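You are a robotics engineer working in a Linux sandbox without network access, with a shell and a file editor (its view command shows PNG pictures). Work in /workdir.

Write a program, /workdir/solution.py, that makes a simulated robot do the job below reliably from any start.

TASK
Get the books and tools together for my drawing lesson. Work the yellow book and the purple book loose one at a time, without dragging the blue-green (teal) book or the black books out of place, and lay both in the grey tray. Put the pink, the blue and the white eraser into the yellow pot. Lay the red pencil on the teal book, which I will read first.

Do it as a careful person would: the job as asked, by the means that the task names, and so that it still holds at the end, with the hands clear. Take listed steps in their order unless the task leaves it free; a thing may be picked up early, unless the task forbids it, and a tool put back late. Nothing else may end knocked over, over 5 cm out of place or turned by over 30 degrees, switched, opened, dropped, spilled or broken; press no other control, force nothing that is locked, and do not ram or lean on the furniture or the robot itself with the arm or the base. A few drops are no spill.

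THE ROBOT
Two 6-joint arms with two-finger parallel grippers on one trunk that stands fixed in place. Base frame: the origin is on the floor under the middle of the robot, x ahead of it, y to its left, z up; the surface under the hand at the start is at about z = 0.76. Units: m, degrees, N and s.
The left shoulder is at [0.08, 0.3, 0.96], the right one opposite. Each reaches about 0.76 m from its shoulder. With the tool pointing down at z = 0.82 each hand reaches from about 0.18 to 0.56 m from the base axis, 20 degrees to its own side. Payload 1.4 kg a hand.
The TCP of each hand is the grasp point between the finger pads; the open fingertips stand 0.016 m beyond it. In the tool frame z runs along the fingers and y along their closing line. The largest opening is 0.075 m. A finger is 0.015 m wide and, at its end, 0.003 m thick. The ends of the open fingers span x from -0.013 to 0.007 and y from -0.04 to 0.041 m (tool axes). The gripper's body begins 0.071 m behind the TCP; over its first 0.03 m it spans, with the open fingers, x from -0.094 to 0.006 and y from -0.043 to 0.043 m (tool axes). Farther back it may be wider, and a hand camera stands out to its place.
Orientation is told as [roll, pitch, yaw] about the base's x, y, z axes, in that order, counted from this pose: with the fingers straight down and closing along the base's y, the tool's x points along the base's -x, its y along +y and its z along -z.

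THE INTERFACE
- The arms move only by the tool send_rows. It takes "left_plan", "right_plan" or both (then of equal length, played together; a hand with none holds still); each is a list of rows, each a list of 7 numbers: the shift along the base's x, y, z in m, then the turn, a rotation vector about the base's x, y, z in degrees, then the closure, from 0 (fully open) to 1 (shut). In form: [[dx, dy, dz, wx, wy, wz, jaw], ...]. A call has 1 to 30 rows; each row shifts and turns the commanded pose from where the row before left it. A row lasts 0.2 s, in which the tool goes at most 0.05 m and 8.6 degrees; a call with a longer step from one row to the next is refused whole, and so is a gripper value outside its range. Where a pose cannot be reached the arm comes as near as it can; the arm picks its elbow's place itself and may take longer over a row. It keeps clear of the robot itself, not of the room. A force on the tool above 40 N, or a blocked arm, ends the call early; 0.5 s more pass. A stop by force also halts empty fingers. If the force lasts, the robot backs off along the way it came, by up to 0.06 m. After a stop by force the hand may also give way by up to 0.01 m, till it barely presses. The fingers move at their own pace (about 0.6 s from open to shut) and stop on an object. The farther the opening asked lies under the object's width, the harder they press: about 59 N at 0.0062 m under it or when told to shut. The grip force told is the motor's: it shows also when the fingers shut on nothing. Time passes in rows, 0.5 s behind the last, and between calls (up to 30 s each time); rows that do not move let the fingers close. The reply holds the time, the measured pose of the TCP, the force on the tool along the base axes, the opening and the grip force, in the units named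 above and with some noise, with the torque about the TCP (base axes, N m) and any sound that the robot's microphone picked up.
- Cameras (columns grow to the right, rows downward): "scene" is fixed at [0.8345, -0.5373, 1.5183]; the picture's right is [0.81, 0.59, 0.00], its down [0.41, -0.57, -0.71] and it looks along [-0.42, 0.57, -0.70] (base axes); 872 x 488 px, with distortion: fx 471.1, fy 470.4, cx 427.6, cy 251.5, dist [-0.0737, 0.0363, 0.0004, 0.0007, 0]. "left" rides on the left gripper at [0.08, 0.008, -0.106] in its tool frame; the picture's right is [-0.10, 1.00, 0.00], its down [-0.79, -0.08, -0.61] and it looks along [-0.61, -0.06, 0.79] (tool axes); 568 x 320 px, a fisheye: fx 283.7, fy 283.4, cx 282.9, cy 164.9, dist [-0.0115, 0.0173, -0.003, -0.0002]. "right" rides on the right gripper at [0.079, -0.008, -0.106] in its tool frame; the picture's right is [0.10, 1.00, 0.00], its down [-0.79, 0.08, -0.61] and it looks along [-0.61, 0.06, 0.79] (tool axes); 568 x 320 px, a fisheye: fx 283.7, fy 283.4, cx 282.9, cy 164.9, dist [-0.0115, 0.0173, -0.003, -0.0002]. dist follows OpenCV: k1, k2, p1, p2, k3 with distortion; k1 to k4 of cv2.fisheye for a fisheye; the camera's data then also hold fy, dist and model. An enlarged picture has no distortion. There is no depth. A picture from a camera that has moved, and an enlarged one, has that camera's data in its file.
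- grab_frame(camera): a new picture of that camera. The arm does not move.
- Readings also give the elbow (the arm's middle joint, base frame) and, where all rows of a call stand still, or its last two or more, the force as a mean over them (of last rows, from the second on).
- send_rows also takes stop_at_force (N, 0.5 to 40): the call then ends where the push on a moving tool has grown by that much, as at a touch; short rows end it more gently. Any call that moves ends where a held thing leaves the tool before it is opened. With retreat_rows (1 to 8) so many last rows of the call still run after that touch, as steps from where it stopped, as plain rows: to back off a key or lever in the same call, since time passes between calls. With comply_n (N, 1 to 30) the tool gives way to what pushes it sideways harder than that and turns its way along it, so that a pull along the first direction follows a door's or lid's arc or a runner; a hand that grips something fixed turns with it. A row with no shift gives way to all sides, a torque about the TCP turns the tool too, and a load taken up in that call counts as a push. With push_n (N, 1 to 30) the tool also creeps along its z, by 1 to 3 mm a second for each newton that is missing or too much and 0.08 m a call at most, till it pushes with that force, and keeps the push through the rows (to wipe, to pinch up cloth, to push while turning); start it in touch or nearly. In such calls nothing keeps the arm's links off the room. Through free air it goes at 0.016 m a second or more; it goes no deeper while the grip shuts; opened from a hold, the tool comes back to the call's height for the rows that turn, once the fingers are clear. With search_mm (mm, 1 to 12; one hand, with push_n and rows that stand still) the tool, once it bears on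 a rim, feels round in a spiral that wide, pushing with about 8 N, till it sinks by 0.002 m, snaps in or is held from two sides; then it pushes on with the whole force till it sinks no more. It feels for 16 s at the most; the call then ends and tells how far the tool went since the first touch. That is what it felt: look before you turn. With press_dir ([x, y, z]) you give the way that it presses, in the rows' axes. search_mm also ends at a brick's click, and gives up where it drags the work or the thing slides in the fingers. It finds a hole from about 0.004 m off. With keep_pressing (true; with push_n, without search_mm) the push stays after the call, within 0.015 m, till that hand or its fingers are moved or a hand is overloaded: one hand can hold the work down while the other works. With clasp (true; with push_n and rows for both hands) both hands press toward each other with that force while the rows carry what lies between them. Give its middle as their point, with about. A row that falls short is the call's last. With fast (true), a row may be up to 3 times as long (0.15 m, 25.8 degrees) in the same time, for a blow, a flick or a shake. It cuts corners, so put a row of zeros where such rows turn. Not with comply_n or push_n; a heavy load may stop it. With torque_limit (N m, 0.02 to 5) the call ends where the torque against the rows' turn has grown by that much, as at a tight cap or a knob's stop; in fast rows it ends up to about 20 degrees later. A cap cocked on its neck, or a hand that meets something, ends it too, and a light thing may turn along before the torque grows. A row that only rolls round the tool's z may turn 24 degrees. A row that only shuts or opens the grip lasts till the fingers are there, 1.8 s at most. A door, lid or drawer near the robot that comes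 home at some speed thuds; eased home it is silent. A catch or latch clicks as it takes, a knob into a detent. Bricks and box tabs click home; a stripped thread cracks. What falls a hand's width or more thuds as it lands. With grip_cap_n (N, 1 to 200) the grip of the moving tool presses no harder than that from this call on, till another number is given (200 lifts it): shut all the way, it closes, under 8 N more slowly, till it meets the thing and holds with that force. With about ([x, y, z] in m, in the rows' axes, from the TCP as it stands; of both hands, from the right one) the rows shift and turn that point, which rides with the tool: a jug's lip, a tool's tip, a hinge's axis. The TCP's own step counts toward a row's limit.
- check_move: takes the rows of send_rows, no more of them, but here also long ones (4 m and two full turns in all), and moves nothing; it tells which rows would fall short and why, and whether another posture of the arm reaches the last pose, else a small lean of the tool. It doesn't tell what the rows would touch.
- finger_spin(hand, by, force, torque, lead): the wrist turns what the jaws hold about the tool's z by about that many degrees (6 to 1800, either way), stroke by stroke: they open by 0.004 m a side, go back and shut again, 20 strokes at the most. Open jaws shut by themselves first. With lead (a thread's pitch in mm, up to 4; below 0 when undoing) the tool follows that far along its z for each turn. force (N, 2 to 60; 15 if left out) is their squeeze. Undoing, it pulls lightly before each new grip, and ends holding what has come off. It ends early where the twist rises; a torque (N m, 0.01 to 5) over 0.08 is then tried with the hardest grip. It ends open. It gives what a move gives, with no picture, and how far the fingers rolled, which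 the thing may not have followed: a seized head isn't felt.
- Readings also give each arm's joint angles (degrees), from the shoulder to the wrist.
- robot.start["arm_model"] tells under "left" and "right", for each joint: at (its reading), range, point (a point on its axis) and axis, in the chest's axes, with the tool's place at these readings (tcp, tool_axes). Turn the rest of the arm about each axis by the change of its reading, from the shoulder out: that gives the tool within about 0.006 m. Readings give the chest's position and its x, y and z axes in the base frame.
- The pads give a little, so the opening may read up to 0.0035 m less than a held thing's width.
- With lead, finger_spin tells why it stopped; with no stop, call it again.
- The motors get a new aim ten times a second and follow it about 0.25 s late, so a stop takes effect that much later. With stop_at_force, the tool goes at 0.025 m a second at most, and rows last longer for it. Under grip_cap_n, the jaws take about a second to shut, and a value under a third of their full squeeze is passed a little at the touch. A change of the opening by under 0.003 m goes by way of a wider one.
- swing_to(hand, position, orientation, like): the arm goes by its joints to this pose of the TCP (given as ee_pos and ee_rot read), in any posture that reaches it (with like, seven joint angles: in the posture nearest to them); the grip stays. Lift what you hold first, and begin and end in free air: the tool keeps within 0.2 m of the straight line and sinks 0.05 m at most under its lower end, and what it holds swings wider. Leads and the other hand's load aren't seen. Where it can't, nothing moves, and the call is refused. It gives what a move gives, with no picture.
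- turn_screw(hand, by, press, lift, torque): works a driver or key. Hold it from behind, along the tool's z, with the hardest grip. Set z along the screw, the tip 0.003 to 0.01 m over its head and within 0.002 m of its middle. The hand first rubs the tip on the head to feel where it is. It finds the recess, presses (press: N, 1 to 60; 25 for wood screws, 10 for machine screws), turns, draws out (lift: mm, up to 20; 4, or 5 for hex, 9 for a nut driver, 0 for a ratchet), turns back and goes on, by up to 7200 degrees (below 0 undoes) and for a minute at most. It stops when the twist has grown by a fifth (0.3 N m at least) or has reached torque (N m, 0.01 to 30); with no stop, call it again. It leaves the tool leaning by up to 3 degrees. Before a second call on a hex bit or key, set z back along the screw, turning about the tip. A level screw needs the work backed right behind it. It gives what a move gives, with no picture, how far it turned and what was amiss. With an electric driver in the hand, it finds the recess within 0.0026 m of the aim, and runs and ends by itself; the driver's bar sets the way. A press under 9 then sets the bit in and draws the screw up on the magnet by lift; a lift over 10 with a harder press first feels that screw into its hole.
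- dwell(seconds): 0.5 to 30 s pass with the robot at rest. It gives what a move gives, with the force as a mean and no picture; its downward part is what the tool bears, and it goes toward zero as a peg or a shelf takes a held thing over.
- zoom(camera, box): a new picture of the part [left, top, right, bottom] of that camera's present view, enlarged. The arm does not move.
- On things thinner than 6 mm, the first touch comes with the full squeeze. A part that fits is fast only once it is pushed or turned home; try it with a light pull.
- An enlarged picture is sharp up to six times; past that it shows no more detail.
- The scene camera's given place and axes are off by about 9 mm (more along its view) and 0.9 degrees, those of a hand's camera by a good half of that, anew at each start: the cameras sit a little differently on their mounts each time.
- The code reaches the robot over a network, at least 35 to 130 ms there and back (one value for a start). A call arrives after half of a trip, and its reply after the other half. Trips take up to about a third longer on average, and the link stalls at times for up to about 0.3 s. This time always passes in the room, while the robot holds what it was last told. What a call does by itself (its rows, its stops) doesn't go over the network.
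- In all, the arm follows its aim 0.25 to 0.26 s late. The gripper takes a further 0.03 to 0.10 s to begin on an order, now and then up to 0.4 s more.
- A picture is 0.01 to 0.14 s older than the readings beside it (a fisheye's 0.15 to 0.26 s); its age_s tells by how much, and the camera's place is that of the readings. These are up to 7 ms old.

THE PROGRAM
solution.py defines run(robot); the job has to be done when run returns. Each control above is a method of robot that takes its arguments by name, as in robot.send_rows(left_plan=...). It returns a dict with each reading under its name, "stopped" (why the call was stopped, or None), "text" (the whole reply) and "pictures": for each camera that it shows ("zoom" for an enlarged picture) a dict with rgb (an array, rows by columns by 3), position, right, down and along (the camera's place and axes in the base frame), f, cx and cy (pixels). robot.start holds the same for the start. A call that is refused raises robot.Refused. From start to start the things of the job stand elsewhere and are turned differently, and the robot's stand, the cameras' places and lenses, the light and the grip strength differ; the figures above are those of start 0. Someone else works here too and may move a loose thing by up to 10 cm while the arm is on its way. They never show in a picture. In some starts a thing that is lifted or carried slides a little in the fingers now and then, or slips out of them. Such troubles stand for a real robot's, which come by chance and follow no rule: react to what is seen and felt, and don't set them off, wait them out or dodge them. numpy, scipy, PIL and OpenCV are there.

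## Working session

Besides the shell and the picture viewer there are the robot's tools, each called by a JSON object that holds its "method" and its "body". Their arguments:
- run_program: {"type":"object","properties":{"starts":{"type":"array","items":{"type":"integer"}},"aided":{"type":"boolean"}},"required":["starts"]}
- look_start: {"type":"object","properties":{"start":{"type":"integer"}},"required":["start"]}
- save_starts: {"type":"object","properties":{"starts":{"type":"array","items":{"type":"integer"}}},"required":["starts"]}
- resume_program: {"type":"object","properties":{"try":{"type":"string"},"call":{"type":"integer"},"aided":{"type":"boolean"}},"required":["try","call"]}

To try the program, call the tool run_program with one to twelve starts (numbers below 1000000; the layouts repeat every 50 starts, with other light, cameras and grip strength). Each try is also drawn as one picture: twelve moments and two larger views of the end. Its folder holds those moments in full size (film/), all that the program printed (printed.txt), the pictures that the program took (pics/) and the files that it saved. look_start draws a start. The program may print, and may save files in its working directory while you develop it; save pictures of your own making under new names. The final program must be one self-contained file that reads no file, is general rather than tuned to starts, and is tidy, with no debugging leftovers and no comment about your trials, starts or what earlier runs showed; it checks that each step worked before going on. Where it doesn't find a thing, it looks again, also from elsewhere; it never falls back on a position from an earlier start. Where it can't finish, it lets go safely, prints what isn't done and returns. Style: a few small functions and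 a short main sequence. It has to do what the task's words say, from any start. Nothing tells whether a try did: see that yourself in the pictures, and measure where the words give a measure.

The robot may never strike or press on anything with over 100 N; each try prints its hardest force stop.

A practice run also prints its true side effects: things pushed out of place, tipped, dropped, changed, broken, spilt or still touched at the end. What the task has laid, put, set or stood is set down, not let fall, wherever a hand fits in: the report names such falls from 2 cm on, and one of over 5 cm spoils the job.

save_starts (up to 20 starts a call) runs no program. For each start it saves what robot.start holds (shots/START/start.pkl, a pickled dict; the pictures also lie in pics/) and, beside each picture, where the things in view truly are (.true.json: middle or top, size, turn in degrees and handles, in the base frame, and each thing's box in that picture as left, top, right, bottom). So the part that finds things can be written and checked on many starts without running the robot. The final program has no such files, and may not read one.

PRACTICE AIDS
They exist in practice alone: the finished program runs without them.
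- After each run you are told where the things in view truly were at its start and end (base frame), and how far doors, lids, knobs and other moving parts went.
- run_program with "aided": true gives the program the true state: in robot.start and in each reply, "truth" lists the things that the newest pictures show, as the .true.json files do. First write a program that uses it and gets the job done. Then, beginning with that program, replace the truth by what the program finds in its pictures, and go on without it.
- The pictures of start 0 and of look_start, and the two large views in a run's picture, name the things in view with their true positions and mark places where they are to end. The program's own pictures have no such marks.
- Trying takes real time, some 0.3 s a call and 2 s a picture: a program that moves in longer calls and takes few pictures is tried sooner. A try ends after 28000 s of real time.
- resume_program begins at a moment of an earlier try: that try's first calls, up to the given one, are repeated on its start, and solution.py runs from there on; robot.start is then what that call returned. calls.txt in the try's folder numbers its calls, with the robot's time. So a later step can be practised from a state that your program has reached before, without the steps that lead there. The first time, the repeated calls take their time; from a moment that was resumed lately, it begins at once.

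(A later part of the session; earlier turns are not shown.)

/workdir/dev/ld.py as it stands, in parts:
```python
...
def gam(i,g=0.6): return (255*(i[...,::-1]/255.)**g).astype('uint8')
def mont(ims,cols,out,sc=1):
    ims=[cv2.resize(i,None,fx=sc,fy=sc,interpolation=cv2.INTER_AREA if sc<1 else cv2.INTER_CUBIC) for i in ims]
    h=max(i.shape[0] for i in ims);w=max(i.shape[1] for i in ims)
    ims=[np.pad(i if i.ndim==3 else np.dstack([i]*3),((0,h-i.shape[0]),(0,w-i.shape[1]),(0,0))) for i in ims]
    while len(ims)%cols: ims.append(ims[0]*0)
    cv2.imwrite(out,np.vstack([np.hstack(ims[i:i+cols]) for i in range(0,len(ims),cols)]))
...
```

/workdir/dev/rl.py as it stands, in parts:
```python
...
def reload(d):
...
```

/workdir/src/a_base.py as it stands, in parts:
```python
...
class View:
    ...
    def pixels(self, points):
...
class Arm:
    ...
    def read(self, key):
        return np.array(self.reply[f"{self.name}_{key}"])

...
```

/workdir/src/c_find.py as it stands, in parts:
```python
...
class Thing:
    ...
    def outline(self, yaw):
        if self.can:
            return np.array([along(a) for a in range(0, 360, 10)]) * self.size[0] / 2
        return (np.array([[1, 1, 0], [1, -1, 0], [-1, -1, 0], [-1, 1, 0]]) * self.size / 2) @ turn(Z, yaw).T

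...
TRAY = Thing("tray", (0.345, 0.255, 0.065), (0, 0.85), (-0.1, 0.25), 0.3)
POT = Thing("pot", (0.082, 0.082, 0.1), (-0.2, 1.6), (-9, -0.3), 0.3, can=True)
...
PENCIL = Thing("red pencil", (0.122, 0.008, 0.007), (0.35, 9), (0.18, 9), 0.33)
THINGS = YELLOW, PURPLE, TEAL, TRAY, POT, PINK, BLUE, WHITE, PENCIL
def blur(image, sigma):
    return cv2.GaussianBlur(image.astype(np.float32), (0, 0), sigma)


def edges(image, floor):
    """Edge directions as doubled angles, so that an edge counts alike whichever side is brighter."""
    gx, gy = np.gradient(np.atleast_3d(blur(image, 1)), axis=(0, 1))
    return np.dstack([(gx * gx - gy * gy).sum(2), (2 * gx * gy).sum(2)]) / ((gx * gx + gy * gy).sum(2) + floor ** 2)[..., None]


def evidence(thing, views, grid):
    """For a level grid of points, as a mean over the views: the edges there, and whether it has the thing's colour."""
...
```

{"method": "run_program", "body": {"starts": [22,8,11], "aided": true}}

```text
start 22: the program crashed; ended at 549 s after 364 calls; force stops 0; side effects: none; picture: runs/016_start22/film.png
truly, at the start (base frame, m): book middle [0.57, 0.222, 0.913], turned 5.0 degrees; drawing tray middle [0.677, -0.044, 0.792], turned 92.0 degrees; book middle [0.59, 0.222, 0.879], turned 5.0 degrees; big eraser middle [0.421, 0.084, 0.766], turned 167.0 degrees; pencil pot middle [0.357, -0.173, 0.81], turned -139.0 degrees; eraser middle [0.428, -0.356, 0.766], turned -160.0 degrees; small eraser middle [0.372, -0.354, 0.765], turned -130.0 degrees; two B pencil middle [0.419, 0.014, 0.764], turned -6.0 degrees; book middle [0.61, 0.23, 0.845], turned 5.0 degrees; book middle [0.63, 0.226, 0.811], turned 5.0 degrees; book middle [0.63, 0.23, 0.777], turned 5.0 degrees; hard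 pencil middle [0.65, -0.35, 0.764], turned -8.0 degrees; soft pencil middle [0.645, -0.385, 0.764], turned 3.0 degrees; shavings drawer middle [0.716, -0.515, 0.781], slid to 0.0 (shut 0.0, open 0.05); sharpener crank middle [0.72, -0.584, 0.819], turned to 0.0 degrees (shut 0.0, open 360.0)
truly, at the end (base frame, m): book middle [0.707, -0.045, 0.781], turned 175.0 degrees; drawing tray middle [0.677, -0.044, 0.792], turned 92.0 degrees; book middle [0.59, 0.222, 0.879], turned 7.0 degrees; big eraser middle [0.421, 0.084, 0.766], turned 167.0 degrees; pencil pot middle [0.357, -0.173, 0.81], turned -139.0 degrees; eraser middle [0.428, -0.356, 0.766], turned -160.0 degrees; small eraser middle [0.372, -0.354, 0.765], turned -130.0 degrees; two B pencil middle [0.419, 0.014, 0.764], turned -6.0 degrees; book middle [0.61, 0.23, 0.845], turned 6.0 degrees; book middle [0.63, 0.226, 0.811], turned 7.0 degrees; book middle [0.63, 0.23, 0.777], turned 7.0 degrees
truly, parts that move: shavings drawer slides from 0 (shut) to 50 (open) mm: 0 at the start, 0 to 0 on the way, 0 at the end; sharpener crank turns from 0 (shut) to 360 (open) degrees: 0 at the start, 0 to 0 on the way, 0 at the end; eraser drawer slides from 0 (shut) to 320 (open) mm: 0 at the start, 0 to 0 on the way, 0 at the end; instrument drawer slides from 0 (shut) to 320 (open) mm: 0 at the start, 0 to 0 on the way, 0 at the end; lamp head turns from -25 (shut) to 20 (open) degrees: 0 at the start, 0 to 0 on the way, 0 at the end; lamp switch turns from -10 (shut) to 10 (open) degrees: 10 at the start, 10 to 10 on the way, 10 at the end; pencil drawer slides from 0 (shut) to 320 (open) mm: 0 at the start, 0 to 0 on the way, 0 at the end
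0.798]
   [124] out rows 5 w 0.0636 f [-1.1, -0.4, -2.2]
   [130] seen yellow book 0.74 [ 0.704 -0.048  0.798] 1.3 err [-3. -3.  0.]
   [136] NOT SEEN tray 0.19 [ 0.676 -0.046  0.825] 1.3 err [-1. -2.  0.]
   [139] NOT SEEN tray 0.28 [ 0.676 -0.046  0.825] 1.3 err [-1. -2.  0.]
   [166] NOT SEEN tray 0.28 [0.448 0.376 0.825] 1.3 err [-229.  420.    0.]
Trouble: the tray is not to be seen
   [166] trouble rows 13 w 0.0000 f [3.7, 2.6, 1.8]
   [176] NOT SEEN tray 0.20 [ 0.676 -0.046  0.825] 1.3 err [-1. -2.  0.]
   [179] NOT SEEN tray 0.29 [ 0.676 -0.046  0.825] 1.3 err [-1. -2.  0.]
   [206] NOT SEEN tray 0.27 [0.448 0.376 0.825] 1.3 err [-229.  420.    0.]
Trouble: the tray is not to be seen
   [206] trouble rows 13 w 0.0000 f [2.6, 1.6, 1.9]
   [216] NOT SEEN tray 0.19 [ 0.672 -0.046  0.825] 1.3 err [-5. -2.  0.]
   [219] NOT SEEN tray 0.28 [ 0.676 -0.046  0.825] 1.3 err [-1. -2.  0.]
   [246] NOT SEEN tray 0.27 [0.448 0.368 0.825] 1.3 err [-229.  412.    0.]
Trouble: the tray is not to be seen
   [246] trouble rows 13 w 0.0000 f [2.5, 2.0, 1.6]
   [256] NOT SEEN tray 0.19 [ 0.676 -0.046  0.825] 1.3 err [-1. -2.  0.]
   [259] NOT SEEN tray 0.28 [ 0.676 -0.046  0.825] 1.3 err [-1. -2.  0.]
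   [286] NOT SEEN tray 0.28 [0.448 0.368 0.825] 1.3 err [-229.  412.    0.]
Trouble: the tray is not to be seen
   [286] trouble rows 13 w 0.0000 f [2.8, 1.2, 1.7]
   [296] NOT SEEN tray 0.20 [ 0.672 -0.046  0.825] 1.3 err [-5. -2.  0.]
   [299] NOT SEEN tray 0.28 [ 0.676 -0.046  0.825] 1.3 err [-1. -2.  0.]
   [326] NOT SEEN tray 0.28 [0.448 0.376 0.825] 1.3 err [-229.  420.    0.]
Trouble: the tray is not to be seen
   [326] trouble rows 13 w 0.0000 f [3.0, 1.7, 0.6]
   [337] NOT SEEN teal book 0.12 [0.45  0.306 0.862] 90.0 err [-160.   76.    0.]
   [340] NOT SEEN teal book 0.08 [0.45  0.238 0.862] 90.0 err [-160.    8.    0.]
   [364] NOT SEEN teal book 0.12 [0.786 0.404 0.896] 90.0 err [176. 174.  34.]
cpu 39
Traceback (most recent call last):
  File "solution.py", line 841, in run
    try: _run(PROXY)
         ~~~~^^^^^^^
  File "solution.py", line 784, in run
    find(arms[0], TEAL)
    ~~~~^^^^^^^^^^^^^^^
  File "solution.py", line 512, in find
    raise Failed(f"the {thing.name} is not to be seen")
<run_path>.Failed: the teal book is not to be seen

start 8: the program ran to its end; ended at 994 s after 578 calls; force stops 0; side effects: none; picture: runs/016_start8/film.png
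truly, at the start (base frame, m): book middle [0.62, 0.222, 0.913], turned 5.0 degrees; drawing tray middle [0.714, -0.07, 0.792], turned -87.0 degrees; book middle [0.64, 0.222, 0.879], turned 5.0 degrees; big eraser middle [0.459, -0.022, 0.766], turned -31.0 degrees; pencil pot middle [0.421, -0.154, 0.81], turned -30.0 degrees; eraser middle [0.45, -0.37, 0.766], turned 101.0 degrees; small eraser middle [0.393, -0.291, 0.765], turned -128.0 degrees; two B pencil middle [0.37, 0.025, 0.764], turned 51.0 degrees; book middle [0.66, 0.23, 0.845], turned 5.0 degrees; book middle [0.68, 0.226, 0.811], turned 5.0 degrees; book middle [0.68, 0.23, 0.777], turned 5.0 degrees; hard pencil middle [0.7, -0.35, 0.764], turned -8.0 degrees; soft pencil middle [0.695, -0.385, 0.764], turned 3.0 degrees; shavings drawer middle [0.766, -0.515, 0.781], slid to 0.0 (shut 0.0, open 0.05)
truly, at the end (base frame, m): book middle [0.76, -0.071, 0.781], turned 119.0 degrees; drawing tray middle [0.714, -0.07, 0.792], turned -87.0 degrees; book middle [0.738, -0.075, 0.815], turned 86.0 degrees; big eraser middle [0.484, -0.022, 0.766], turned -23.0 degrees; pencil pot middle [0.39, -0.155, 0.81], turned -22.0 degrees; two B pencil middle [0.64, 0.228, 0.866], turned -120.0 degrees; book middle [0.66, 0.23, 0.845], turned 4.0 degrees
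truly, parts that move: shavings drawer slides from 0 (shut) to 50 (open) mm: 0 at the start, 0 to 0 on the way, 0 at the end; eraser drawer slides from 0 (shut) to 320 (open) mm: 0 at the start, 0 to 0 on the way, 0 at the end; instrument drawer slides from 0 (shut) to 320 (open) mm: 0 at the start, 0 to 0 on the way, 0 at the end; lamp switch turns from -10 (shut) to 10 (open) degrees: 10 at the start, 10 to 10 on the way, 10 at the end; sharpener crank turns from 0 (shut) to 360 (open) degrees: 0 at the start, 0 to 0 on the way, 0 at the end; pencil drawer slides from 0 (shut) to 320 (open) mm: 0 at the start, 0 to 0 on the way, 0 at the end
0.773]
   [488] seen blue eraser 0.87 [ 0.391 -0.291  0.771] 52.5 err [-2. -0.  0.]
   grasp right [ 0.391 -0.291  0.76 ] [232.521 -10.      0.      0.018] room 0.027
   [491] seen blue eraser 0.82 [ 0.392 -0.285  0.771] 52.5 err [-1.  6.  0.]
   [494] down [-0.  1. -0.] rows 3 w 0.0359 f [-0.5, -0.7, 2.9]
   [496] picked rows 5 w 0.0174 f [2.1, 0.1, -2.5] | blue eraser [0.382, -0.289, 0.82] [0.814, 0.825]
   [502] seen pot 0.38 [ 0.407 -0.157  0.86 ] -7.6 err [ 6. -1.  0.]
   [512] deep [-1. -1. 31.] rows 5 w 0.0174 f [1.0, -0.5, 1.9] | blue eraser [0.41, -0.156, 0.829] [0.816, 0.842]
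   [513] released rows 2 w 0.0233 f [0.8, 0.2, 0.4] | blue eraser [0.421, -0.15, 0.77] [0.765, 0.776]
   [515] out rows 8 w 0.0000 f [-0.6, -1.5, -1.8]
   [518] seen white eraser 0.90 [ 0.45  -0.369  0.772] 100.0 err [0. 1. 0.]
   grasp right [ 0.45  -0.369  0.76 ] [100.04 -10.     0.     0.02] room 0.051
   [521] seen white eraser 0.88 [ 0.453 -0.367  0.772] 101.9 err [3. 3. 0.]
   [525] down [ 1.  1. -0.] rows 1 w 0.0380 f [-0.2, 0.9, 1.2]
   [527] picked rows 5 w 0.0195 f [-0.4, -0.5, -3.4] | white eraser [0.446, -0.367, 0.82] [0.814, 0.826]
   [533] seen pot 0.32 [ 0.382 -0.159  0.86 ] -7.6 err [-19.  -3.   0.]
   [547] deep [-2. -1. 31.] rows 1 w 0.0195 f [1.2, 0.2, 2.2] | pot [0.392, -0.156, 0.81] [0.76, 0.861] | white eraser [0.382, -0.158, 0.828] [0.812, 0.844] | blue eraser [0.412, -0.15, 0.771] [0.765, 0.777]
   [548] released rows 2 w 0.0254 f [0.9, 0.4, 3.1] | white eraser [0.376, -0.137, 0.775] [0.765, 0.786]
   [550] out rows 9 w 0.0000 f [0.4, -0.2, -2.8] | pot [0.39, -0.155, 0.81] [0.76, 0.86] | blue eraser [0.41, -0.15, 0.77] [0.765, 0.776]
   [557] seen teal book 0.71 [0.654 0.23  0.862] 90.3 err [-6.  0.  0.]
   [560] seen red pencil 0.62 [0.366 0.024 0.767] 51.3 err [-4. -1.  0.]
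   grasp left [0.366 0.024 0.76 ] [ 51.347 -10.      0.      0.008] room 0.045
   [563] seen red pencil 0.52 [0.369 0.024 0.767] 51.3 err [-1. -1.  0.]
   [566] down [-1. -0. -1.] rows 3 w 0.0260 f [-3.3, 2.2, 2.8]
   [568] picked rows 5 w 0.0067 f [-0.6, -0.5, -2.4] | red pencil [0.366, 0.028, 0.815] [0.812, 0.819]
   grasp left [0.639 0.23  0.862] [240.284 -10.     16.      0.008] room 1.000
   [572] set [1. 1. 3.] rows 1 w 0.0067 f [-8.5, 2.4, -1.8] | red pencil [0.639, 0.229, 0.87] [0.864, 0.876]
   [574] left it rows 6 w 0.0197 f [-2.6, 0.7, -3.5] | red pencil [0.64, 0.228, 0.866] [0.862, 0.869]
   [577] seen red pencil 0.75 [0.632 0.231 0.869] 60.1 err [-8.  3.  0.]
cpu 46

start 11: the program crashed; ended at 436 s after 252 calls; force stops 0; side effects: none; picture: runs/016_start11/film.png
truly, at the start (base frame, m): book middle [0.62, 0.272, 0.913], turned 5.0 degrees; drawing tray middle [0.67, -0.05, 0.792], turned 0.0 degrees; book middle [0.64, 0.272, 0.879], turned 5.0 degrees; big eraser middle [0.373, 0.037, 0.766], turned -4.0 degrees; pencil pot middle [0.393, -0.147, 0.81], turned -177.0 degrees; eraser middle [0.491, -0.151, 0.766], turned 18.0 degrees; small eraser middle [0.433, -0.288, 0.765], turned 157.0 degrees; two B pencil middle [0.468, 0.164, 0.764], turned 51.0 degrees; book middle [0.66, 0.28, 0.845], turned 5.0 degrees; book middle [0.68, 0.276, 0.811], turned 5.0 degrees; book middle [0.68, 0.28, 0.777], turned 5.0 degrees; soft pencil middle [0.695, -0.335, 0.764], turned 3.0 degrees; hard pencil middle [0.7, -0.3, 0.764], turned -8.0 degrees; shavings drawer middle [0.766, -0.465, 0.781], slid to 0.0 (shut 0.0, open 0.05)
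truly, at the end (base frame, m): book middle [0.702, -0.046, 0.781], turned -172.0 degrees; drawing tray middle [0.67, -0.05, 0.792], turned 0.0 degrees; book middle [0.452, 0.368, 0.777], turned 18.0 degrees; big eraser middle [0.373, 0.037, 0.766], turned -4.0 degrees; pencil pot middle [0.393, -0.147, 0.81], turned -177.0 degrees; eraser middle [0.491, -0.151, 0.766], turned 18.0 degrees; small eraser middle [0.433, -0.288, 0.765], turned 157.0 degrees; two B pencil middle [0.468, 0.164, 0.764], turned 51.0 degrees; book middle [0.66, 0.28, 0.845], turned 4.0 degrees; instrument drawer middle [0.547, 0.2, 0.659], slid to 0.0 (shut 0.0, open 0.32); book middle [0.68, 0.276, 0.811], turned 5.0 degrees; book middle [0.68, 0.28, 0.777], turned 5.0 degrees
truly, parts that move: shavings drawer slides from 0 (shut) to 50 (open) mm: 0 at the start, 0 to 0 on the way, 0 at the end; eraser drawer slides from 0 (shut) to 320 (open) mm: 0 at the start, 0 to 0 on the way, 0 at the end; instrument drawer slides from 0 (shut) to 320 (open) mm: 0 at the start, 0 to 0 on the way, 0 at the end; lamp head turns from -25 (shut) to 20 (open) degrees: 0 at the start, 0 to 0 on the way, 0 at the end; sharpener crank turns from 0 (shut) to 360 (open) degrees: 0 at the start, 0 to 0 on the way, 0 at the end
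 reach, approached as far as the arm can: row 1 (row 1: the arm would meet the other arm; short by 0.038 m and 0.0 degrees)']
Trouble: the right arm was stopped: out of reach
   [237] trouble rows 20 w 0.0624 f [0.4, 1.3, -2.7]
  ! 241 send_rows ["right hand out of reach, approached as far as the arm can: row 1 (row 1: the arm would meet the robot's body; short by 0.014 m and 0.0 degrees)"]
  ! 242 send_rows ['right hand out of reach, approached as far as the arm can: row 1 (row 1: the arm would meet the other arm; short by 0.039 m and 0.0 degrees)']
Trouble: the right arm was stopped: out of reach
   [242] trouble rows 20 w 0.0750 f [0.0, 0.7, -1.8]
  ! 246 send_rows ["right hand out of reach, approached as far as the arm can: row 1 (row 1: the arm would meet the robot's body; short by 0.015 m and 0.0 degrees)"]
  ! 247 send_rows ['right hand out of reach, approached as far as the arm can: row 1 (row 1: the arm would meet the other arm; short by 0.038 m and 0.0 degrees)']
Trouble: the right arm was stopped: out of reach
   [247] trouble rows 20 w 0.0750 f [-0.6, 0.2, -2.2]
  ! 251 send_rows ["right hand out of reach, approached as far as the arm can: row 1 (row 1: the arm would meet the robot's body; short by 0.014 m and 0.0 degrees)"]
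  ! 252 send_rows ['right hand out of reach, approached as far as the arm can: row 1 (row 1: the arm would meet the other arm; short by 0.038 m and 0.0 degrees)']
cpu 33
Traceback (most recent call last):
  File "solution.py", line 841, in run
    try: _run(PROXY)
         ~~~~^^^^^^^
  File "solution.py", line 783, in run
    park(arms[1])
    ~~~~^^^^^^^^^
  File "solution.py", line 450, in park
    arm.travel(Pose(np.array([0.2, 0.52 * side, 0.99]), aim(55 * side, 85)))
    ~~~~~~~~~~^^^^^^^^^^^^^^^^^^^^^^^^^^^^^^^^^^^^^^^^^^^^^^^^^^^^^^^^^^^^^^
  File "solution.py", line 246, in travel
    self.go(*way, pose.high(), pose)
    ~~~~~~~^^^^^^^^^^^^^^^^^^^^^^^^^
  File "solution.py", line 218, in go
    self.play(path[i:i + 30], openings[i:i + 30], **options)
    ~~~~~~~~~^^^^^^^^^^^^^^^^^^^^^^^^^^^^^^^^^^^^^^^^^^^^^^^
  File "solution.py", line 200, in play
    raise Failed(f"the {self.name} arm was stopped: {self.reply['stopped'] or 'out of reach'}")
<run_path>.Failed: the right arm was stopped: out of reach
```

```bash
cd /workdir; sed -n 10,42p runs/016_start11/printed.txt | cut -c1-200; echo; grep -n -E "Trouble|!" runs/016_start8/printed.txt | cut -c1-200;  grep -E "tray|pot [0-9]|pink" runs/016_start8/printed.txt | cut -c1-200
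```

```text
   [67] seen tray 0.52 [ 0.67  -0.052  0.825] 89.9 err [-0. -2.  0.]
   [74] seen yellow book 0.67 [0.626 0.266 0.93 ] 90.0 err [ 6. -6.  0.]
   [80] at edge rows 4 w 0.0617 f [-6.9, -8.2, 2.4]
   [82] slid rows 21 w 0.0341 f [3.2, 1.0, 1.8] | yellow book [0.598, 0.263, 0.92] [0.896, 0.943]
   [84] let go rows 4 w 0.0621 f [2.7, 4.5, -2.6] | yellow book [0.596, 0.263, 0.913] [0.896, 0.93]
   [90] seen yellow book 0.67 [0.596 0.256 0.93 ] 90.0 err [ 0. -7.  0.]
   [97] at edge rows 1 w 0.0621 f [0.5, 1.7, 1.3]
   [99] down rows 19 w 0.0339 f [-7.9, -2.5, -2.9] | yellow book [0.691, -0.048, 0.825] [0.764, 0.886]
   [105] lowered rows 4 w 0.0741 f [10.9, 2.9, -2.9] | yellow book [0.702, -0.046, 0.781] [0.764, 0.798]
   [106] out rows 4 w 0.0481 f [-1.5, -1.2, -3.0]
   [112] seen yellow book 0.69 [ 0.682 -0.048  0.798] 90.0 err [-20.  -2.   0.]
   [118] NOT SEEN tray 0.25 [ 0.67  -0.052  0.825] 89.9 err [-0. -2.  0.]
   [121] NOT SEEN tray 0.28 [ 0.666 -0.052  0.825] 89.9 err [-4. -2.  0.]
   [148] seen tray 0.30 [0.482 0.436 0.825] 87.7 err [-188.  486.    0.]
   [155] seen purple book 0.65 [0.64  0.266 0.896] 90.0 err [ 0. -6.  0.]
   [161] at edge rows 4 w 0.0623 f [-10.6, -11.9, 3.3]
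   [163] slid rows 21 w 0.0348 f [-0.9, -4.2, 2.3] | purple book [0.615, 0.263, 0.881] [0.862, 0.901]
   [165] let go rows 4 w 0.0618 f [1.5, -0.2, 0.0] | purple book [0.614, 0.263, 0.879] [0.862, 0.896]
   [171] seen purple book 0.69 [0.614 0.256 0.896] 90.0 err [ 0. -7.  0.]
   [179] at edge rows 1 w 0.0618 f [0.7, 1.5, 0.9]
  ! 181 send_rows ['stopped in row 16 (right hand): the arm was blocked; the commanded pose is now the measured one']
Trouble: the right arm was stopped: stopped in row 16 (right hand): the arm was blocked; the commanded pose is now the measured one
   [181] trouble rows 16 w 0.0339 f [0.9, 4.2, -1.1] | purple book [0.461, 0.38, 0.82] [0.76, 0.881]
   [194] seen tray 0.34 [0.462 0.56  0.825] 90.8 err [-208.  610.    0.]
   [202] NOT SEEN purple book 0.14 [0.494 0.356 0.896] 90.0 err [ 42. -12. 102.]
   [205] NOT SEEN purple book 0.12 [0.498 0.356 0.896] 90.0 err [ 46. -12. 102.]
   [229] seen purple book 0.73 [0.454 0.364 0.794] 105.5 err [ 2. -4.  0.]
  ! 232 send_rows ["right hand out of reach, approached as far as the arm can: row 18 (row 18: the arm would meet the robot's body; short by 0.028 m and 0.0 degrees)"]
Trouble: the right arm was stopped: out of reach
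   [232] trouble rows 19 w 0.0624 f [-2.6, -4.6, 2.7] | purple book [0.452, 0.368, 0.777] [0.76, 0.794]
  ! 235 send_rows ['the right forearm leant on something, up to 5 N']
  ! 236 send_rows ['right hand out of reach, approached as far as the arm can: row 1 (row 1: the arm would meet the other arm; short by 0.016 m and 0.0 degrees)']
  ! 237 send_rows ['right hand out of reach, approached as far as the arm can: row 1 (row 1: the arm would meet the other arm; short by 0.038 m and 0.0 degrees)']

28:Trouble: the tray is not to be seen
33:Trouble: the tray is not to be seen
58:Trouble: something is in the way of the right hand
68:Trouble: something is in the way of the right hand
78:Trouble: something is in the way of the right hand
88:Trouble: something is in the way of the right hand
98:Trouble: something is in the way of the right hand
   [61] seen tray 0.49 [ 0.71  -0.07   0.825] 2.7 err [-4.  0.  0.]
   [61] seen pot 0.60 [ 0.425 -0.155  0.86 ] -7.6 err [ 4. -1.  0.]
   [61] seen pink eraser 0.77 [ 0.456 -0.021  0.773] 150.2 err [-3.  1.  0.]
   [67] seen tray 0.57 [ 0.724 -0.07   0.825] 2.2 err [10.  0.  0.]
   [133] NOT SEEN tray 0.26 [ 0.712 -0.074  0.825] 2.2 err [-2. -4.  0.]
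   [136] NOT SEEN tray 0.29 [ 0.708 -0.074  0.825] 2.2 err [-6. -4.  0.]
   [163] NOT SEEN tray 0.30 [0.492 0.396 0.825] 2.2 err [-222.  466.    0.]
Trouble: the tray is not to be seen
   [173] NOT SEEN tray 0.25 [ 0.712 -0.074  0.825] 2.2 err [-2. -4.  0.]
   [176] NOT SEEN tray 0.29 [ 0.708 -0.074  0.825] 2.2 err [-6. -4.  0.]
   [203] NOT SEEN tray 0.30 [0.496 0.394 0.825] 2.2 err [-218.  464.    0.]
Trouble: the tray is not to be seen
   [213] NOT SEEN tray 0.27 [ 0.712 -0.074  0.825] 2.2 err [-2. -4.  0.]
   [216] seen tray 0.30 [ 0.704 -0.072  0.825] 2.2 err [-10.  -2.   0.]
   [288] seen pink eraser 0.89 [ 0.461 -0.022  0.773] 150.2 err [ 2. -0.  0.]
   [291] seen pink eraser 0.82 [ 0.461 -0.017  0.773] 150.2 err [2. 5. 0.]
   [297] picked rows 5 w 0.0225 f [-1.4, -0.9, -2.9] | pink eraser [0.455, -0.023, 0.816] [0.809, 0.824]
   [303] seen pot 0.35 [ 0.401 -0.157  0.86 ] -7.6 err [-20.  -3.   0.]
   [314] trouble rows 1 w 0.0225 f [0.5, 2.4, 7.8] | pink eraser [0.403, -0.157, 0.866] [0.86, 0.873] | pot [0.417, -0.156, 0.813] [0.759, 0.868]
   [320] set [-1. -2. -8.] rows 1 w 0.0225 f [1.5, 5.9, 6.8] | pink eraser [0.462, -0.015, 0.782] [0.76, 0.805] | pot [0.42, -0.154, 0.81] [0.76, 0.86]
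   [322] left it rows 7 w 0.0355 f [0.4, -0.2, -2.8] | pink eraser [0.467, -0.023, 0.766] [0.76, 0.773]
   [328] seen pink eraser 0.90 [ 0.469 -0.023  0.773] 152.8 err [ 2.  0. -0.]
   [331] seen pink eraser 0.81 [ 0.469 -0.018  0.773] 152.8 err [ 2.  5. -0.]
   [336] picked rows 5 w 0.0225 f [4.0, 3.3, -1.7] | pink eraser [0.462, -0.023, 0.815] [0.807, 0.822]
   [342] seen pot 0.36 [ 0.393 -0.159  0.86 ] -7.6 err [-27.  -5.   0.]
   [353] trouble rows 1 w 0.0227 f [2.3, 3.0, 9.0] | pink eraser [0.399, -0.156, 0.868] [0.86, 0.876] | pot [0.418, -0.155, 0.812] [0.759, 0.865]
   [359] set [ 0. -2. -8.] rows 1 w 0.0227 f [-0.5, 3.8, 8.0] | pink eraser [0.469, -0.015, 0.781] [0.76, 0.802] | pot [0.416, -0.154, 0.81] [0.76, 0.86]
   [361] left it rows 7 w 0.0347 f [4.5, 5.0, -1.7] | pink eraser [0.471, -0.023, 0.766] [0.76, 0.773]
   [367] seen pink eraser 0.89 [ 0.474 -0.023  0.773] 154.1 err [3. 0. 0.]
   [370] seen pink eraser 0.82 [ 0.474 -0.019  0.773] 154.1 err [3. 4. 0.]
   [377] picked rows 5 w 0.0225 f [0.5, 0.0, -2.7] | pink eraser [0.465, -0.023, 0.814] [0.807, 0.822]
   [383] seen pot 0.35 [ 0.389 -0.159  0.86 ] -7.6 err [-27.  -5.   0.]
   [394] trouble rows 1 w 0.0227 f [1.6, 3.3, 9.0] | pink eraser [0.396, -0.156, 0.868] [0.86, 0.876] | pot [0.414, -0.155, 0.812] [0.759, 0.864]
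   [400] set [-0. -3. -9.] rows 1 w 0.0227 f [-1.0, 2.8, 8.5] | pink eraser [0.473, -0.015, 0.781] [0.76, 0.802] | pot [0.412, -0.155, 0.81] [0.76, 0.86]
   [402] left it rows 7 w 0.0347 f [0.1, -1.1, -2.3] | pink eraser [0.474, -0.024, 0.766] [0.76, 0.773]
   [408] seen pink eraser 0.89 [ 0.477 -0.024  0.773] 154.1 err [ 3.  0. -0.]
   [411] seen pink eraser 0.81 [ 0.476 -0.018  0.773] 154.1 err [ 2.  6. -0.]
   [418] picked rows 5 w 0.0225 f [2.7, 2.8, -1.7] | pink eraser [0.468, -0.022, 0.816] [0.809, 0.823]
   [424] seen pot 0.34 [ 0.384 -0.16   0.86 ] -7.6 err [-28.  -5.   0.]
   [435] trouble rows 1 w 0.0225 f [1.7, 2.1, 9.0] | pink eraser [0.387, -0.157, 0.868] [0.859, 0.876] | pot [0.409, -0.157, 0.812] [0.759, 0.865]
   [441] set [ 1. -3. -7.] rows 1 w 0.0227 f [-1.9, 2.4, 7.5] | pink eraser [0.475, -0.015, 0.781] [0.76, 0.803] | pot [0.403, -0.156, 0.81] [0.76, 0.86]
   [443] left it rows 7 w 0.0344 f [-2.3, -3.1, -2.3] | pink eraser [0.478, -0.022, 0.766] [0.76, 0.773]
   [449] seen pink eraser 0.89 [ 0.481 -0.022  0.773] 155.3 err [ 3. -0.  0.]
   [452] seen pink eraser 0.82 [ 0.48  -0.017  0.773] 155.3 err [2. 5. 0.]
   [457] picked rows 5 w 0.0225 f [1.2, 1.8, -2.5] | pink eraser [0.474, -0.021, 0.814] [0.807, 0.821]
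   [463] seen pot 0.34 [ 0.377 -0.16   0.86 ] -7.6 err [-26.  -4.   0.]
   [474] trouble rows 1 w 0.0225 f [2.7, 4.1, 9.3] | pink eraser [0.382, -0.157, 0.867] [0.86, 0.874]
   [480] set [-1. -4. -7.] rows 1 w 0.0227 f [-1.6, 2.7, 8.2] | pink eraser [0.482, -0.014, 0.781] [0.76, 0.802] | pot [0.401, -0.156, 0.81] [0.76, 0.86]
   [482] left it rows 7 w 0.0347 f [-1.7, -2.8, -2.1] | pink eraser [0.484, -0.022, 0.766] [0.76, 0.773]
   [502] seen pot 0.38 [ 0.407 -0.157  0.86 ] -7.6 err [ 6. -1.  0.]
   [533] seen pot 0.32 [ 0.382 -0.159  0.86 ] -7.6 err [-19.  -3.   0.]
```

```bash
cd /workdir && cat > /tmp/a.py <<'E'
exec(open('dev/rl.py').read())
A,V,T,S=reload('runs/016_start8');ims=[]
K=sorted(V)
def ev(views,c,cell):
    n=int(.085/cell);grid=np.stack(np.meshgrid(np.arange(-n,n+1),np.arange(-n,n+1),0,indexing='ij'),-1)[:,:,0]
    e,l=evidence(POT,views,c+cell*grid);im=np.hstack([np.linalg.norm(e,axis=2),l[...,0]+.5]);return cv2.resize((im*255).clip(0,255).astype('uint8'),(568,284),interpolation=0)
for end in (303,533):
    k=K.index(end);print(K[k-1:k+3])
    c=np.r_[T[end]['pot']['centre'][:2],.86]
    for i in K[k-1:k+2+(end==533)]:
        v=V[i];im=gam(v.rgb).copy();im[v.clear==0]=im[v.clear==0]*.7
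        for p in v.pixels(np.r_[T[i]['pot']['centre'][:2],.86]+POT.outline(0))[::3]: cv2.circle(im,tuple(int(x) for x in p),1,(0,255,0),-1)
        ims.append(im)
    ims.append(ev([V[K[k-1]],V[K[k]]],c,.0027 if end==303 else .0013))
mont(ims,3,'/tmp/m.png',1)
E
python /tmp/a.py
```

```text
[300, 303, 306, 328]
[530, 533, 536, 547]
```

View /tmp/m.png

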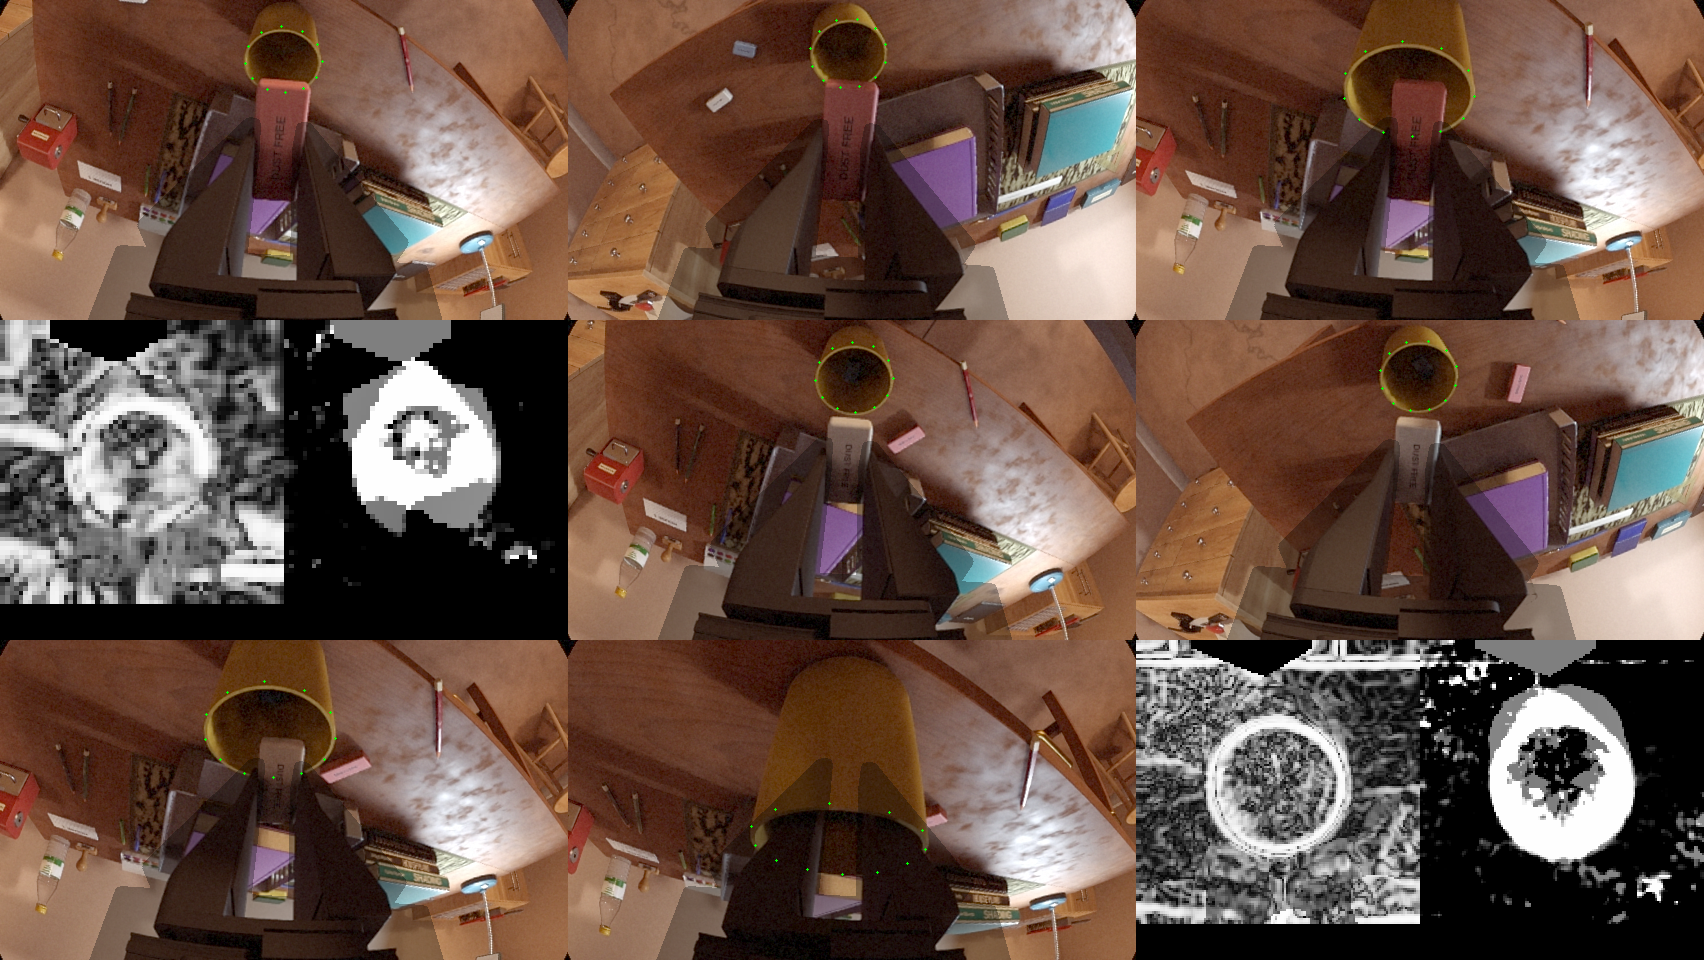

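```bash
cd /workdir && cat > /tmp/a.py <<'E'
exec(open('dev/rl.py').read())
def template(thing, yaw, cell, radius):
    mask = np.zeros((8 * radius + 4,) * 2, np.float32)
    cv2.fillConvexPoly(mask, np.rint(4 * (thing.outline(yaw)[:, 1::-1] / cell + radius) + 1.5).astype(np.int32), 1)
    mask = cv2.resize(mask, None, fx=0.25, fy=0.25, interpolation=cv2.INTER_AREA)
    rim, step = edges(mask, 1), mask-blur(mask, 3)
    if BAND: return rim / np.linalg.norm(rim, axis=2).sum(), step/step.clip(0).sum()
    ring=(-step).clip(0)
    return rim / np.linalg.norm(rim, axis=2).sum(), mask / mask.sum() - ring / ring.sum()
def match(thing, views, top, reach, yaws, cell, colour=.5):
    radius = int(np.hypot(*thing.size[:2]) / 2 / cell) + 7
    steps = np.ceil(np.broadcast_to(reach, 2) / cell).astype(int)
    grid = np.stack(np.meshgrid(*(np.arange(-n, n + 1) for n in steps + radius), 0, indexing="ij"), -1)[:, :, 0]
    seen = evidence(thing, views, top + cell * grid)
    S=np.array([[cv2.matchTemplate(a, b, cv2.TM_CCORR).clip(0) for a, b in zip(seen, template(thing, yaw, cell, radius))] for yaw in yaws])
    scores=S[:,0]**(1-colour)*S[:,1]**colour
    k, *best = np.unravel_index(scores.argmax(), scores.shape)
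    return scores.max(), top + cell * np.r_[best - steps, 0], yaws[k]
cases=[]
for d,nv in (('015_start0',1),('016_start8',2),('016_start22',2),('016_start11',2)):
    A,V,T,S=reload('runs/'+d);K=sorted(V)
    for i,name,sc,p,y in S:
        if name in('pot','tray') and i<230+400*(name=='pot'):
            if i==61: vs=[V[k] for k in K if k<61];j=K[len(vs)-1]
            else:
                k=K.index(i);j=i
                if K[k]-K[k-5]<=16 and name=='tray' and np.linalg.norm(p[:2]-T[j][name]['centre'][:2])>.1: vs=[V[x] for x in K[k-11:k+1]]
                else: vs=[V[x] for x in K[k-nv+1:k+1]]
            cases.append((d,i,name,vs,np.array(T[j][name]['centre'][:2])))
for d,i,name,vs,c in cases:
    o='%s %3d %s n%2d'%(d,i,name,len(vs))
    if name=='pot':
        for BAND,D in((0,.08),(1,.08),(1,.077)):
            POT.size=np.array([D,D,.1]);s,p,_=match(POT,vs,np.r_[c,.86],.12,[0],.0027)
            s2,p2,_=match(POT,vs,p,.04,[0],.00135,0)
            o+=' | %.2f %s -> %.2f %s'%(s,((p[:2]-c)*1000).round(),s2,((p2[:2]-c)*1000).round())
    else:
        for BAND in 0,1:
            s,p,y=match(TRAY,vs,np.r_[c,.825] if len(vs)<5 else np.r_[.58,.05,.825],.12 if len(vs)<5 else (.25,.4),np.arange(0,180,1.33),.004)
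            s2,p2,y2=match(TRAY,vs,p,.03,y+np.linspace(-2.6,2.6,13),.002,0)
            o+=' | %.2f %s -> %.2f %s'%(s,((p[:2]-c)*1000).round(),s2,((p2[:2]-c)*1000).round())
    print(o)
E
python /tmp/a.py
```

```text
015_start0  61 tray n19 | 0.50 [ 0. -4.] -> 0.37 [ 0. -4.] | 0.44 [ 0. -4.] -> 0.37 [ 0. -4.]
015_start0  61 pot n19 | 0.51 [ 0. -8.] -> 0.78 [-1. -5.] | 0.50 [ 0. -8.] -> 0.78 [-1. -5.] | 0.45 [ 0. -8.] -> 0.76 [-1. -5.]
015_start0  79 pot n 1 | 0.61 [-22. -13.] -> 0.65 [ 5. -1.] | 0.58 [-22. -13.] -> 0.65 [ 5. -1.] | 0.61 [-22. -16.] -> 0.64 [5. 0.]
015_start0 135 pot n 1 | 0.54 [ 5. -3.] -> 0.87 [ 4. -1.] | 0.56 [-3.  0.] -> 0.87 [ 4. -1.] | 0.54 [-3.  3.] -> 0.88 [ 3. -1.]
015_start0 169 pot n 1 | 0.38 [-19. -13.] -> 0.81 [ 4. -1.] | 0.55 [-5. -5.] -> 0.81 [ 4. -1.] | 0.51 [-5.  0.] -> 0.82 [ 3. -1.]
016_start8  61 tray n19 | 0.46 [-6.  0.] -> 0.43 [-4.  0.] | 0.41 [-6.  0.] -> 0.43 [-4.  0.]
016_start8  61 pot n19 | 0.58 [ 3. -3.] -> 0.89 [ 1. -1.] | 0.59 [ 3. -3.] -> 0.89 [ 1. -1.] | 0.53 [5. 0.] -> 0.90 [ 1. -1.]
016_start8  67 tray n 2 | 0.57 [12.  0.] -> 0.59 [8. 0.] | 0.54 [8. 0.] -> 0.59 [8. 0.]
016_start8 133 tray n 2 | 0.27 [ 0. -4.] -> 0.54 [-6.  0.] | 0.48 [-4. -4.] -> 0.54 [-6.  0.]
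016_start8 136 tray n 2 | 0.28 [-4. -4.] -> 0.59 [0. 2.] | 0.53 [-4. -4.] -> 0.59 [0. 2.]
016_start8 163 tray n12 | 0.32 [-222.  520.] -> 0.28 [-220.  544.] | 0.49 [-6. -4.] -> 0.52 [-2.  0.]
016_start8 173 tray n 2 | 0.25 [-4. -4.] -> 0.51 [-8. -2.] | 0.47 [-8. -4.] -> 0.51 [-8. -2.]
016_start8 176 tray n 2 | 0.27 [-4. -4.] -> 0.60 [0. 0.] | 0.52 [-4. -4.] -> 0.60 [0. 0.]
016_start8 203 tray n12 | 0.32 [-222.  520.] -> 0.29 [-220.  544.] | 0.48 [-6. -4.] -> 0.51 [-2.  0.]
016_start8 213 tray n 2 | 0.26 [-4. -4.] -> 0.51 [-8. -2.] | 0.47 [-8. -4.] -> 0.51 [-8. -2.]
016_start8 216 tray n 2 | 0.27 [-4. -4.] -> 0.59 [0. 0.] | 0.52 [-4.  0.] -> 0.59 [0. 0.]
016_start8 303 pot n 2 | 0.47 [ 0. -3.] -> 0.73 [ 1. -3.] | 0.49 [-11.   0.] -> 0.73 [ 1. -3.] | 0.47 [-11.   0.] -> 0.76 [ 1. -3.]
016_start8 342 pot n 2 | 0.43 [-27.  -5.] -> 0.62 [ 4. -1.] | 0.38 [-24.  -5.] -> 0.62 [ 4. -1.] | 0.38 [-24.   0.] -> 0.59 [ 3. -1.]
016_start8 383 pot n 2 | 0.43 [-30.  -5.] -> 0.62 [ 4. -3.] | 0.37 [-24.  -3.] -> 0.62 [ 4. -3.] | 0.38 [-27.   0.] -> 0.60 [ 3. -1.]
016_start8 424 pot n 2 | 0.42 [-30.  -5.] -> 0.60 [ 3. -3.] | 0.35 [-30.  -5.] -> 0.60 [ 3. -3.] | 0.34 [-27.   0.] -> 0.58 [ 1. -3.]
016_start8 463 pot n 2 | 0.39 [-30.  -5.] -> 0.61 [ 4. -1.] | 0.32 [-27.  -5.] -> 0.61 [ 4. -1.] | 0.32 [-24.   0.] -> 0.60 [3. 0.]
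016_start8 502 pot n 2 | 0.55 [5. 0.] -> 0.89 [ 3. -3.] | 0.59 [5. 0.] -> 0.89 [ 3. -3.] | 0.51 [ 3. -5.] -> 0.89 [ 1. -3.]
016_start8 533 pot n 2 | 0.43 [8. 0.] -> 0.90 [ 3. -1.] | 0.55 [ 3. -3.] -> 0.90 [ 3. -1.] | 0.46 [ 0. -5.] -> 0.91 [ 1. -1.]
016_start22  61 tray n19 | 0.48 [-1. -2.] -> 0.47 [-1.  0.] | 0.42 [-1. -2.] -> 0.47 [-1.  0.]
016_start22  61 pot n19 | 0.48 [5. 3.] -> 0.83 [0. 0.] | 0.49 [5. 3.] -> 0.83 [0. 0.] | 0.44 [5. 3.] -> 0.85 [0. 0.]
016_start22  67 tray n 2 | 0.48 [-4.  0.] -> 0.49 [-4. -2.] | 0.44 [-4.  0.] -> 0.49 [-4. -2.]
016_start22 136 tray n 2 | 0.19 [-4.  0.] -> 0.51 [0. 0.] | 0.41 [0. 0.] -> 0.51 [0. 0.]
016_start22 139 tray n 2 | 0.27 [0. 0.] -> 0.63 [2. 0.] | 0.48 [4. 0.] -> 0.62 [2. 0.]
016_start22 166 tray n12 | 0.28 [-229.  422.] -> 0.25 [-231.  420.] | 0.49 [-1. -2.] -> 0.60 [-1.  0.]
016_start22 176 tray n 2 | 0.19 [-4. -4.] -> 0.51 [ 0. -2.] | 0.41 [4. 0.] -> 0.50 [ 0. -2.]
016_start22 179 tray n 2 | 0.29 [0. 0.] -> 0.62 [0. 0.] | 0.50 [4. 0.] -> 0.61 [0. 0.]
016_start22 206 tray n12 | 0.27 [-5. -2.] -> 0.61 [-1.  0.] | 0.50 [-1. -2.] -> 0.61 [-1.  0.]
016_start22 216 tray n 2 | 0.18 [-4.  0.] -> 0.51 [0. 0.] | 0.40 [-4.  0.] -> 0.51 [0. 0.]
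016_start22 219 tray n 2 | 0.27 [0. 0.] -> 0.62 [2. 0.] | 0.48 [4. 0.] -> 0.62 [2. 0.]
016_start11  61 tray n19 | 0.46 [-2. -4.] -> 0.39 [-2. -4.] | 0.43 [-2. -4.] -> 0.39 [-2. -4.]
016_start11  61 pot n19 | 0.56 [ 5. -3.] -> 0.85 [ 1. -3.] | 0.56 [ 3. -3.] -> 0.85 [ 1. -3.] | 0.52 [ 5. -3.] -> 0.88 [ 1. -3.]
016_start11  67 tray n 2 | 0.52 [-4. -4.] -> 0.41 [-4. -2.] | 0.46 [ 0. -4.] -> 0.41 [-4. -2.]
016_start11 118 tray n 2 | 0.25 [0. 0.] -> 0.43 [-2. -2.] | 0.44 [ 0. -4.] -> 0.43 [-2. -2.]
016_start11 121 tray n 2 | 0.30 [-4.  0.] -> 0.50 [-14.  14.] | 0.49 [-4. -4.] -> 0.50 [-14.  14.]
016_start11 148 tray n12 | 0.33 [-182.  500.] -> 0.27 [-186.  524.] | 0.45 [-2. -4.] -> 0.45 [-2. -4.]
016_start11 194 tray n 2 | 0.15 [-28.  88.] -> 0.20 [-18.  84.] | 0.20 [-48.  44.] -> 0.26 [-22.  42.]
```

```bash
cd /workdir && cat dev/t5.py | head -20; cat > /tmp/a.py <<'E'
exec(open('dev/rl.py').read())
ims=[];N={t.name:t for t in THINGS}
for d,ids in (('015_start0',(64,67,105,158)),('016_start8',(288,291,491,521,560,563,577))):
    A,V,T,S=reload('runs/'+d)
    for i,name,sc,p,y in S:
        if i in ids:
            th=N[name];t=T[i][name];v=V[i];c=np.r_[t['centre'][:2],p[2]];u=v.pixels(c);k=50 if th is not PENCIL else 100;f=400/(2*k)
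            im=cv2.warpAffine(gam(v.rgb),np.array([[f,0,-f*(u[0]-k)],[0,f,-f*(u[1]-k)]]),(400,400),flags=cv2.INTER_CUBIC)
            for cc,yy,col in ((c,t['yaw'],(0,255,0)),(p,y,(255,255,0))):
                cv2.polylines(im,[((v.pixels(cc+th.outline(yy))-u+k)*f).astype('int32')],True,col,1)
            cv2.putText(im,'%s %d'%(d,i),(3,14),0,.5,(0,255,0));ims.append(im)
mont(ims,4,'/tmp/m.png',1)
E
python /tmp/a.py
```

```text
import sys,time; sys.path.insert(0,'dev')
from ld import *
exec(open('src/a_base.py').read()+open('src/b_calib.py').read())
C=pickle.load(open('dev/cal.pkl','rb'))
def getviews(d):
    L,S=load(d);V={}
    for n in S:
        a=Arm(Fake(L[0][2]),n); a.zero,a.mount,a.shift=C[d,n]; V[n]=[a.view(*s) for s in S[n][:5]+S[n][6:]]
    return V,truths(L),L
def orth(v,c,z,half,cell):
    g=np.arange(-half,half,cell); P=np.stack(np.broadcast_arrays(c[0]+g[:,None],c[1]+g[None],z),-1)
    px=v.pixels(P).astype('float32'); return cv2.remap(v.rgb,px,None,cv2.INTER_CUBIC),cv2.remap(v.clear,px,None,0)
if __name__=='__main__':
  ims=[]
  for d in sorted(glob.glob('runs/012_*'))[:8]:
    V,T,L=getviews(d)
    for n,i,name in (('left',0,'big eraser'),('left',1,'big eraser'),('left',0,'two B pencil'),('right',1,'big eraser'),('right',1,'eraser'),('right',1,'small eraser'),('right',0,'small eraser'),('right',1,'pencil pot'),('left',1,'pencil pot')):
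        t=T[name];im=gam(orth(V[n][i],t['centre'],t['foot_top_z'][1],.07,.0008)[0]).copy()
        cv2.polylines(im,[(((corners(t)-t['centre'][:2]+.07)/.0008)[:,::-1]).round().astype('int32')],True,(0,255,0),1);ims.append(im)
  mont(ims,9,'view/a.png')
```

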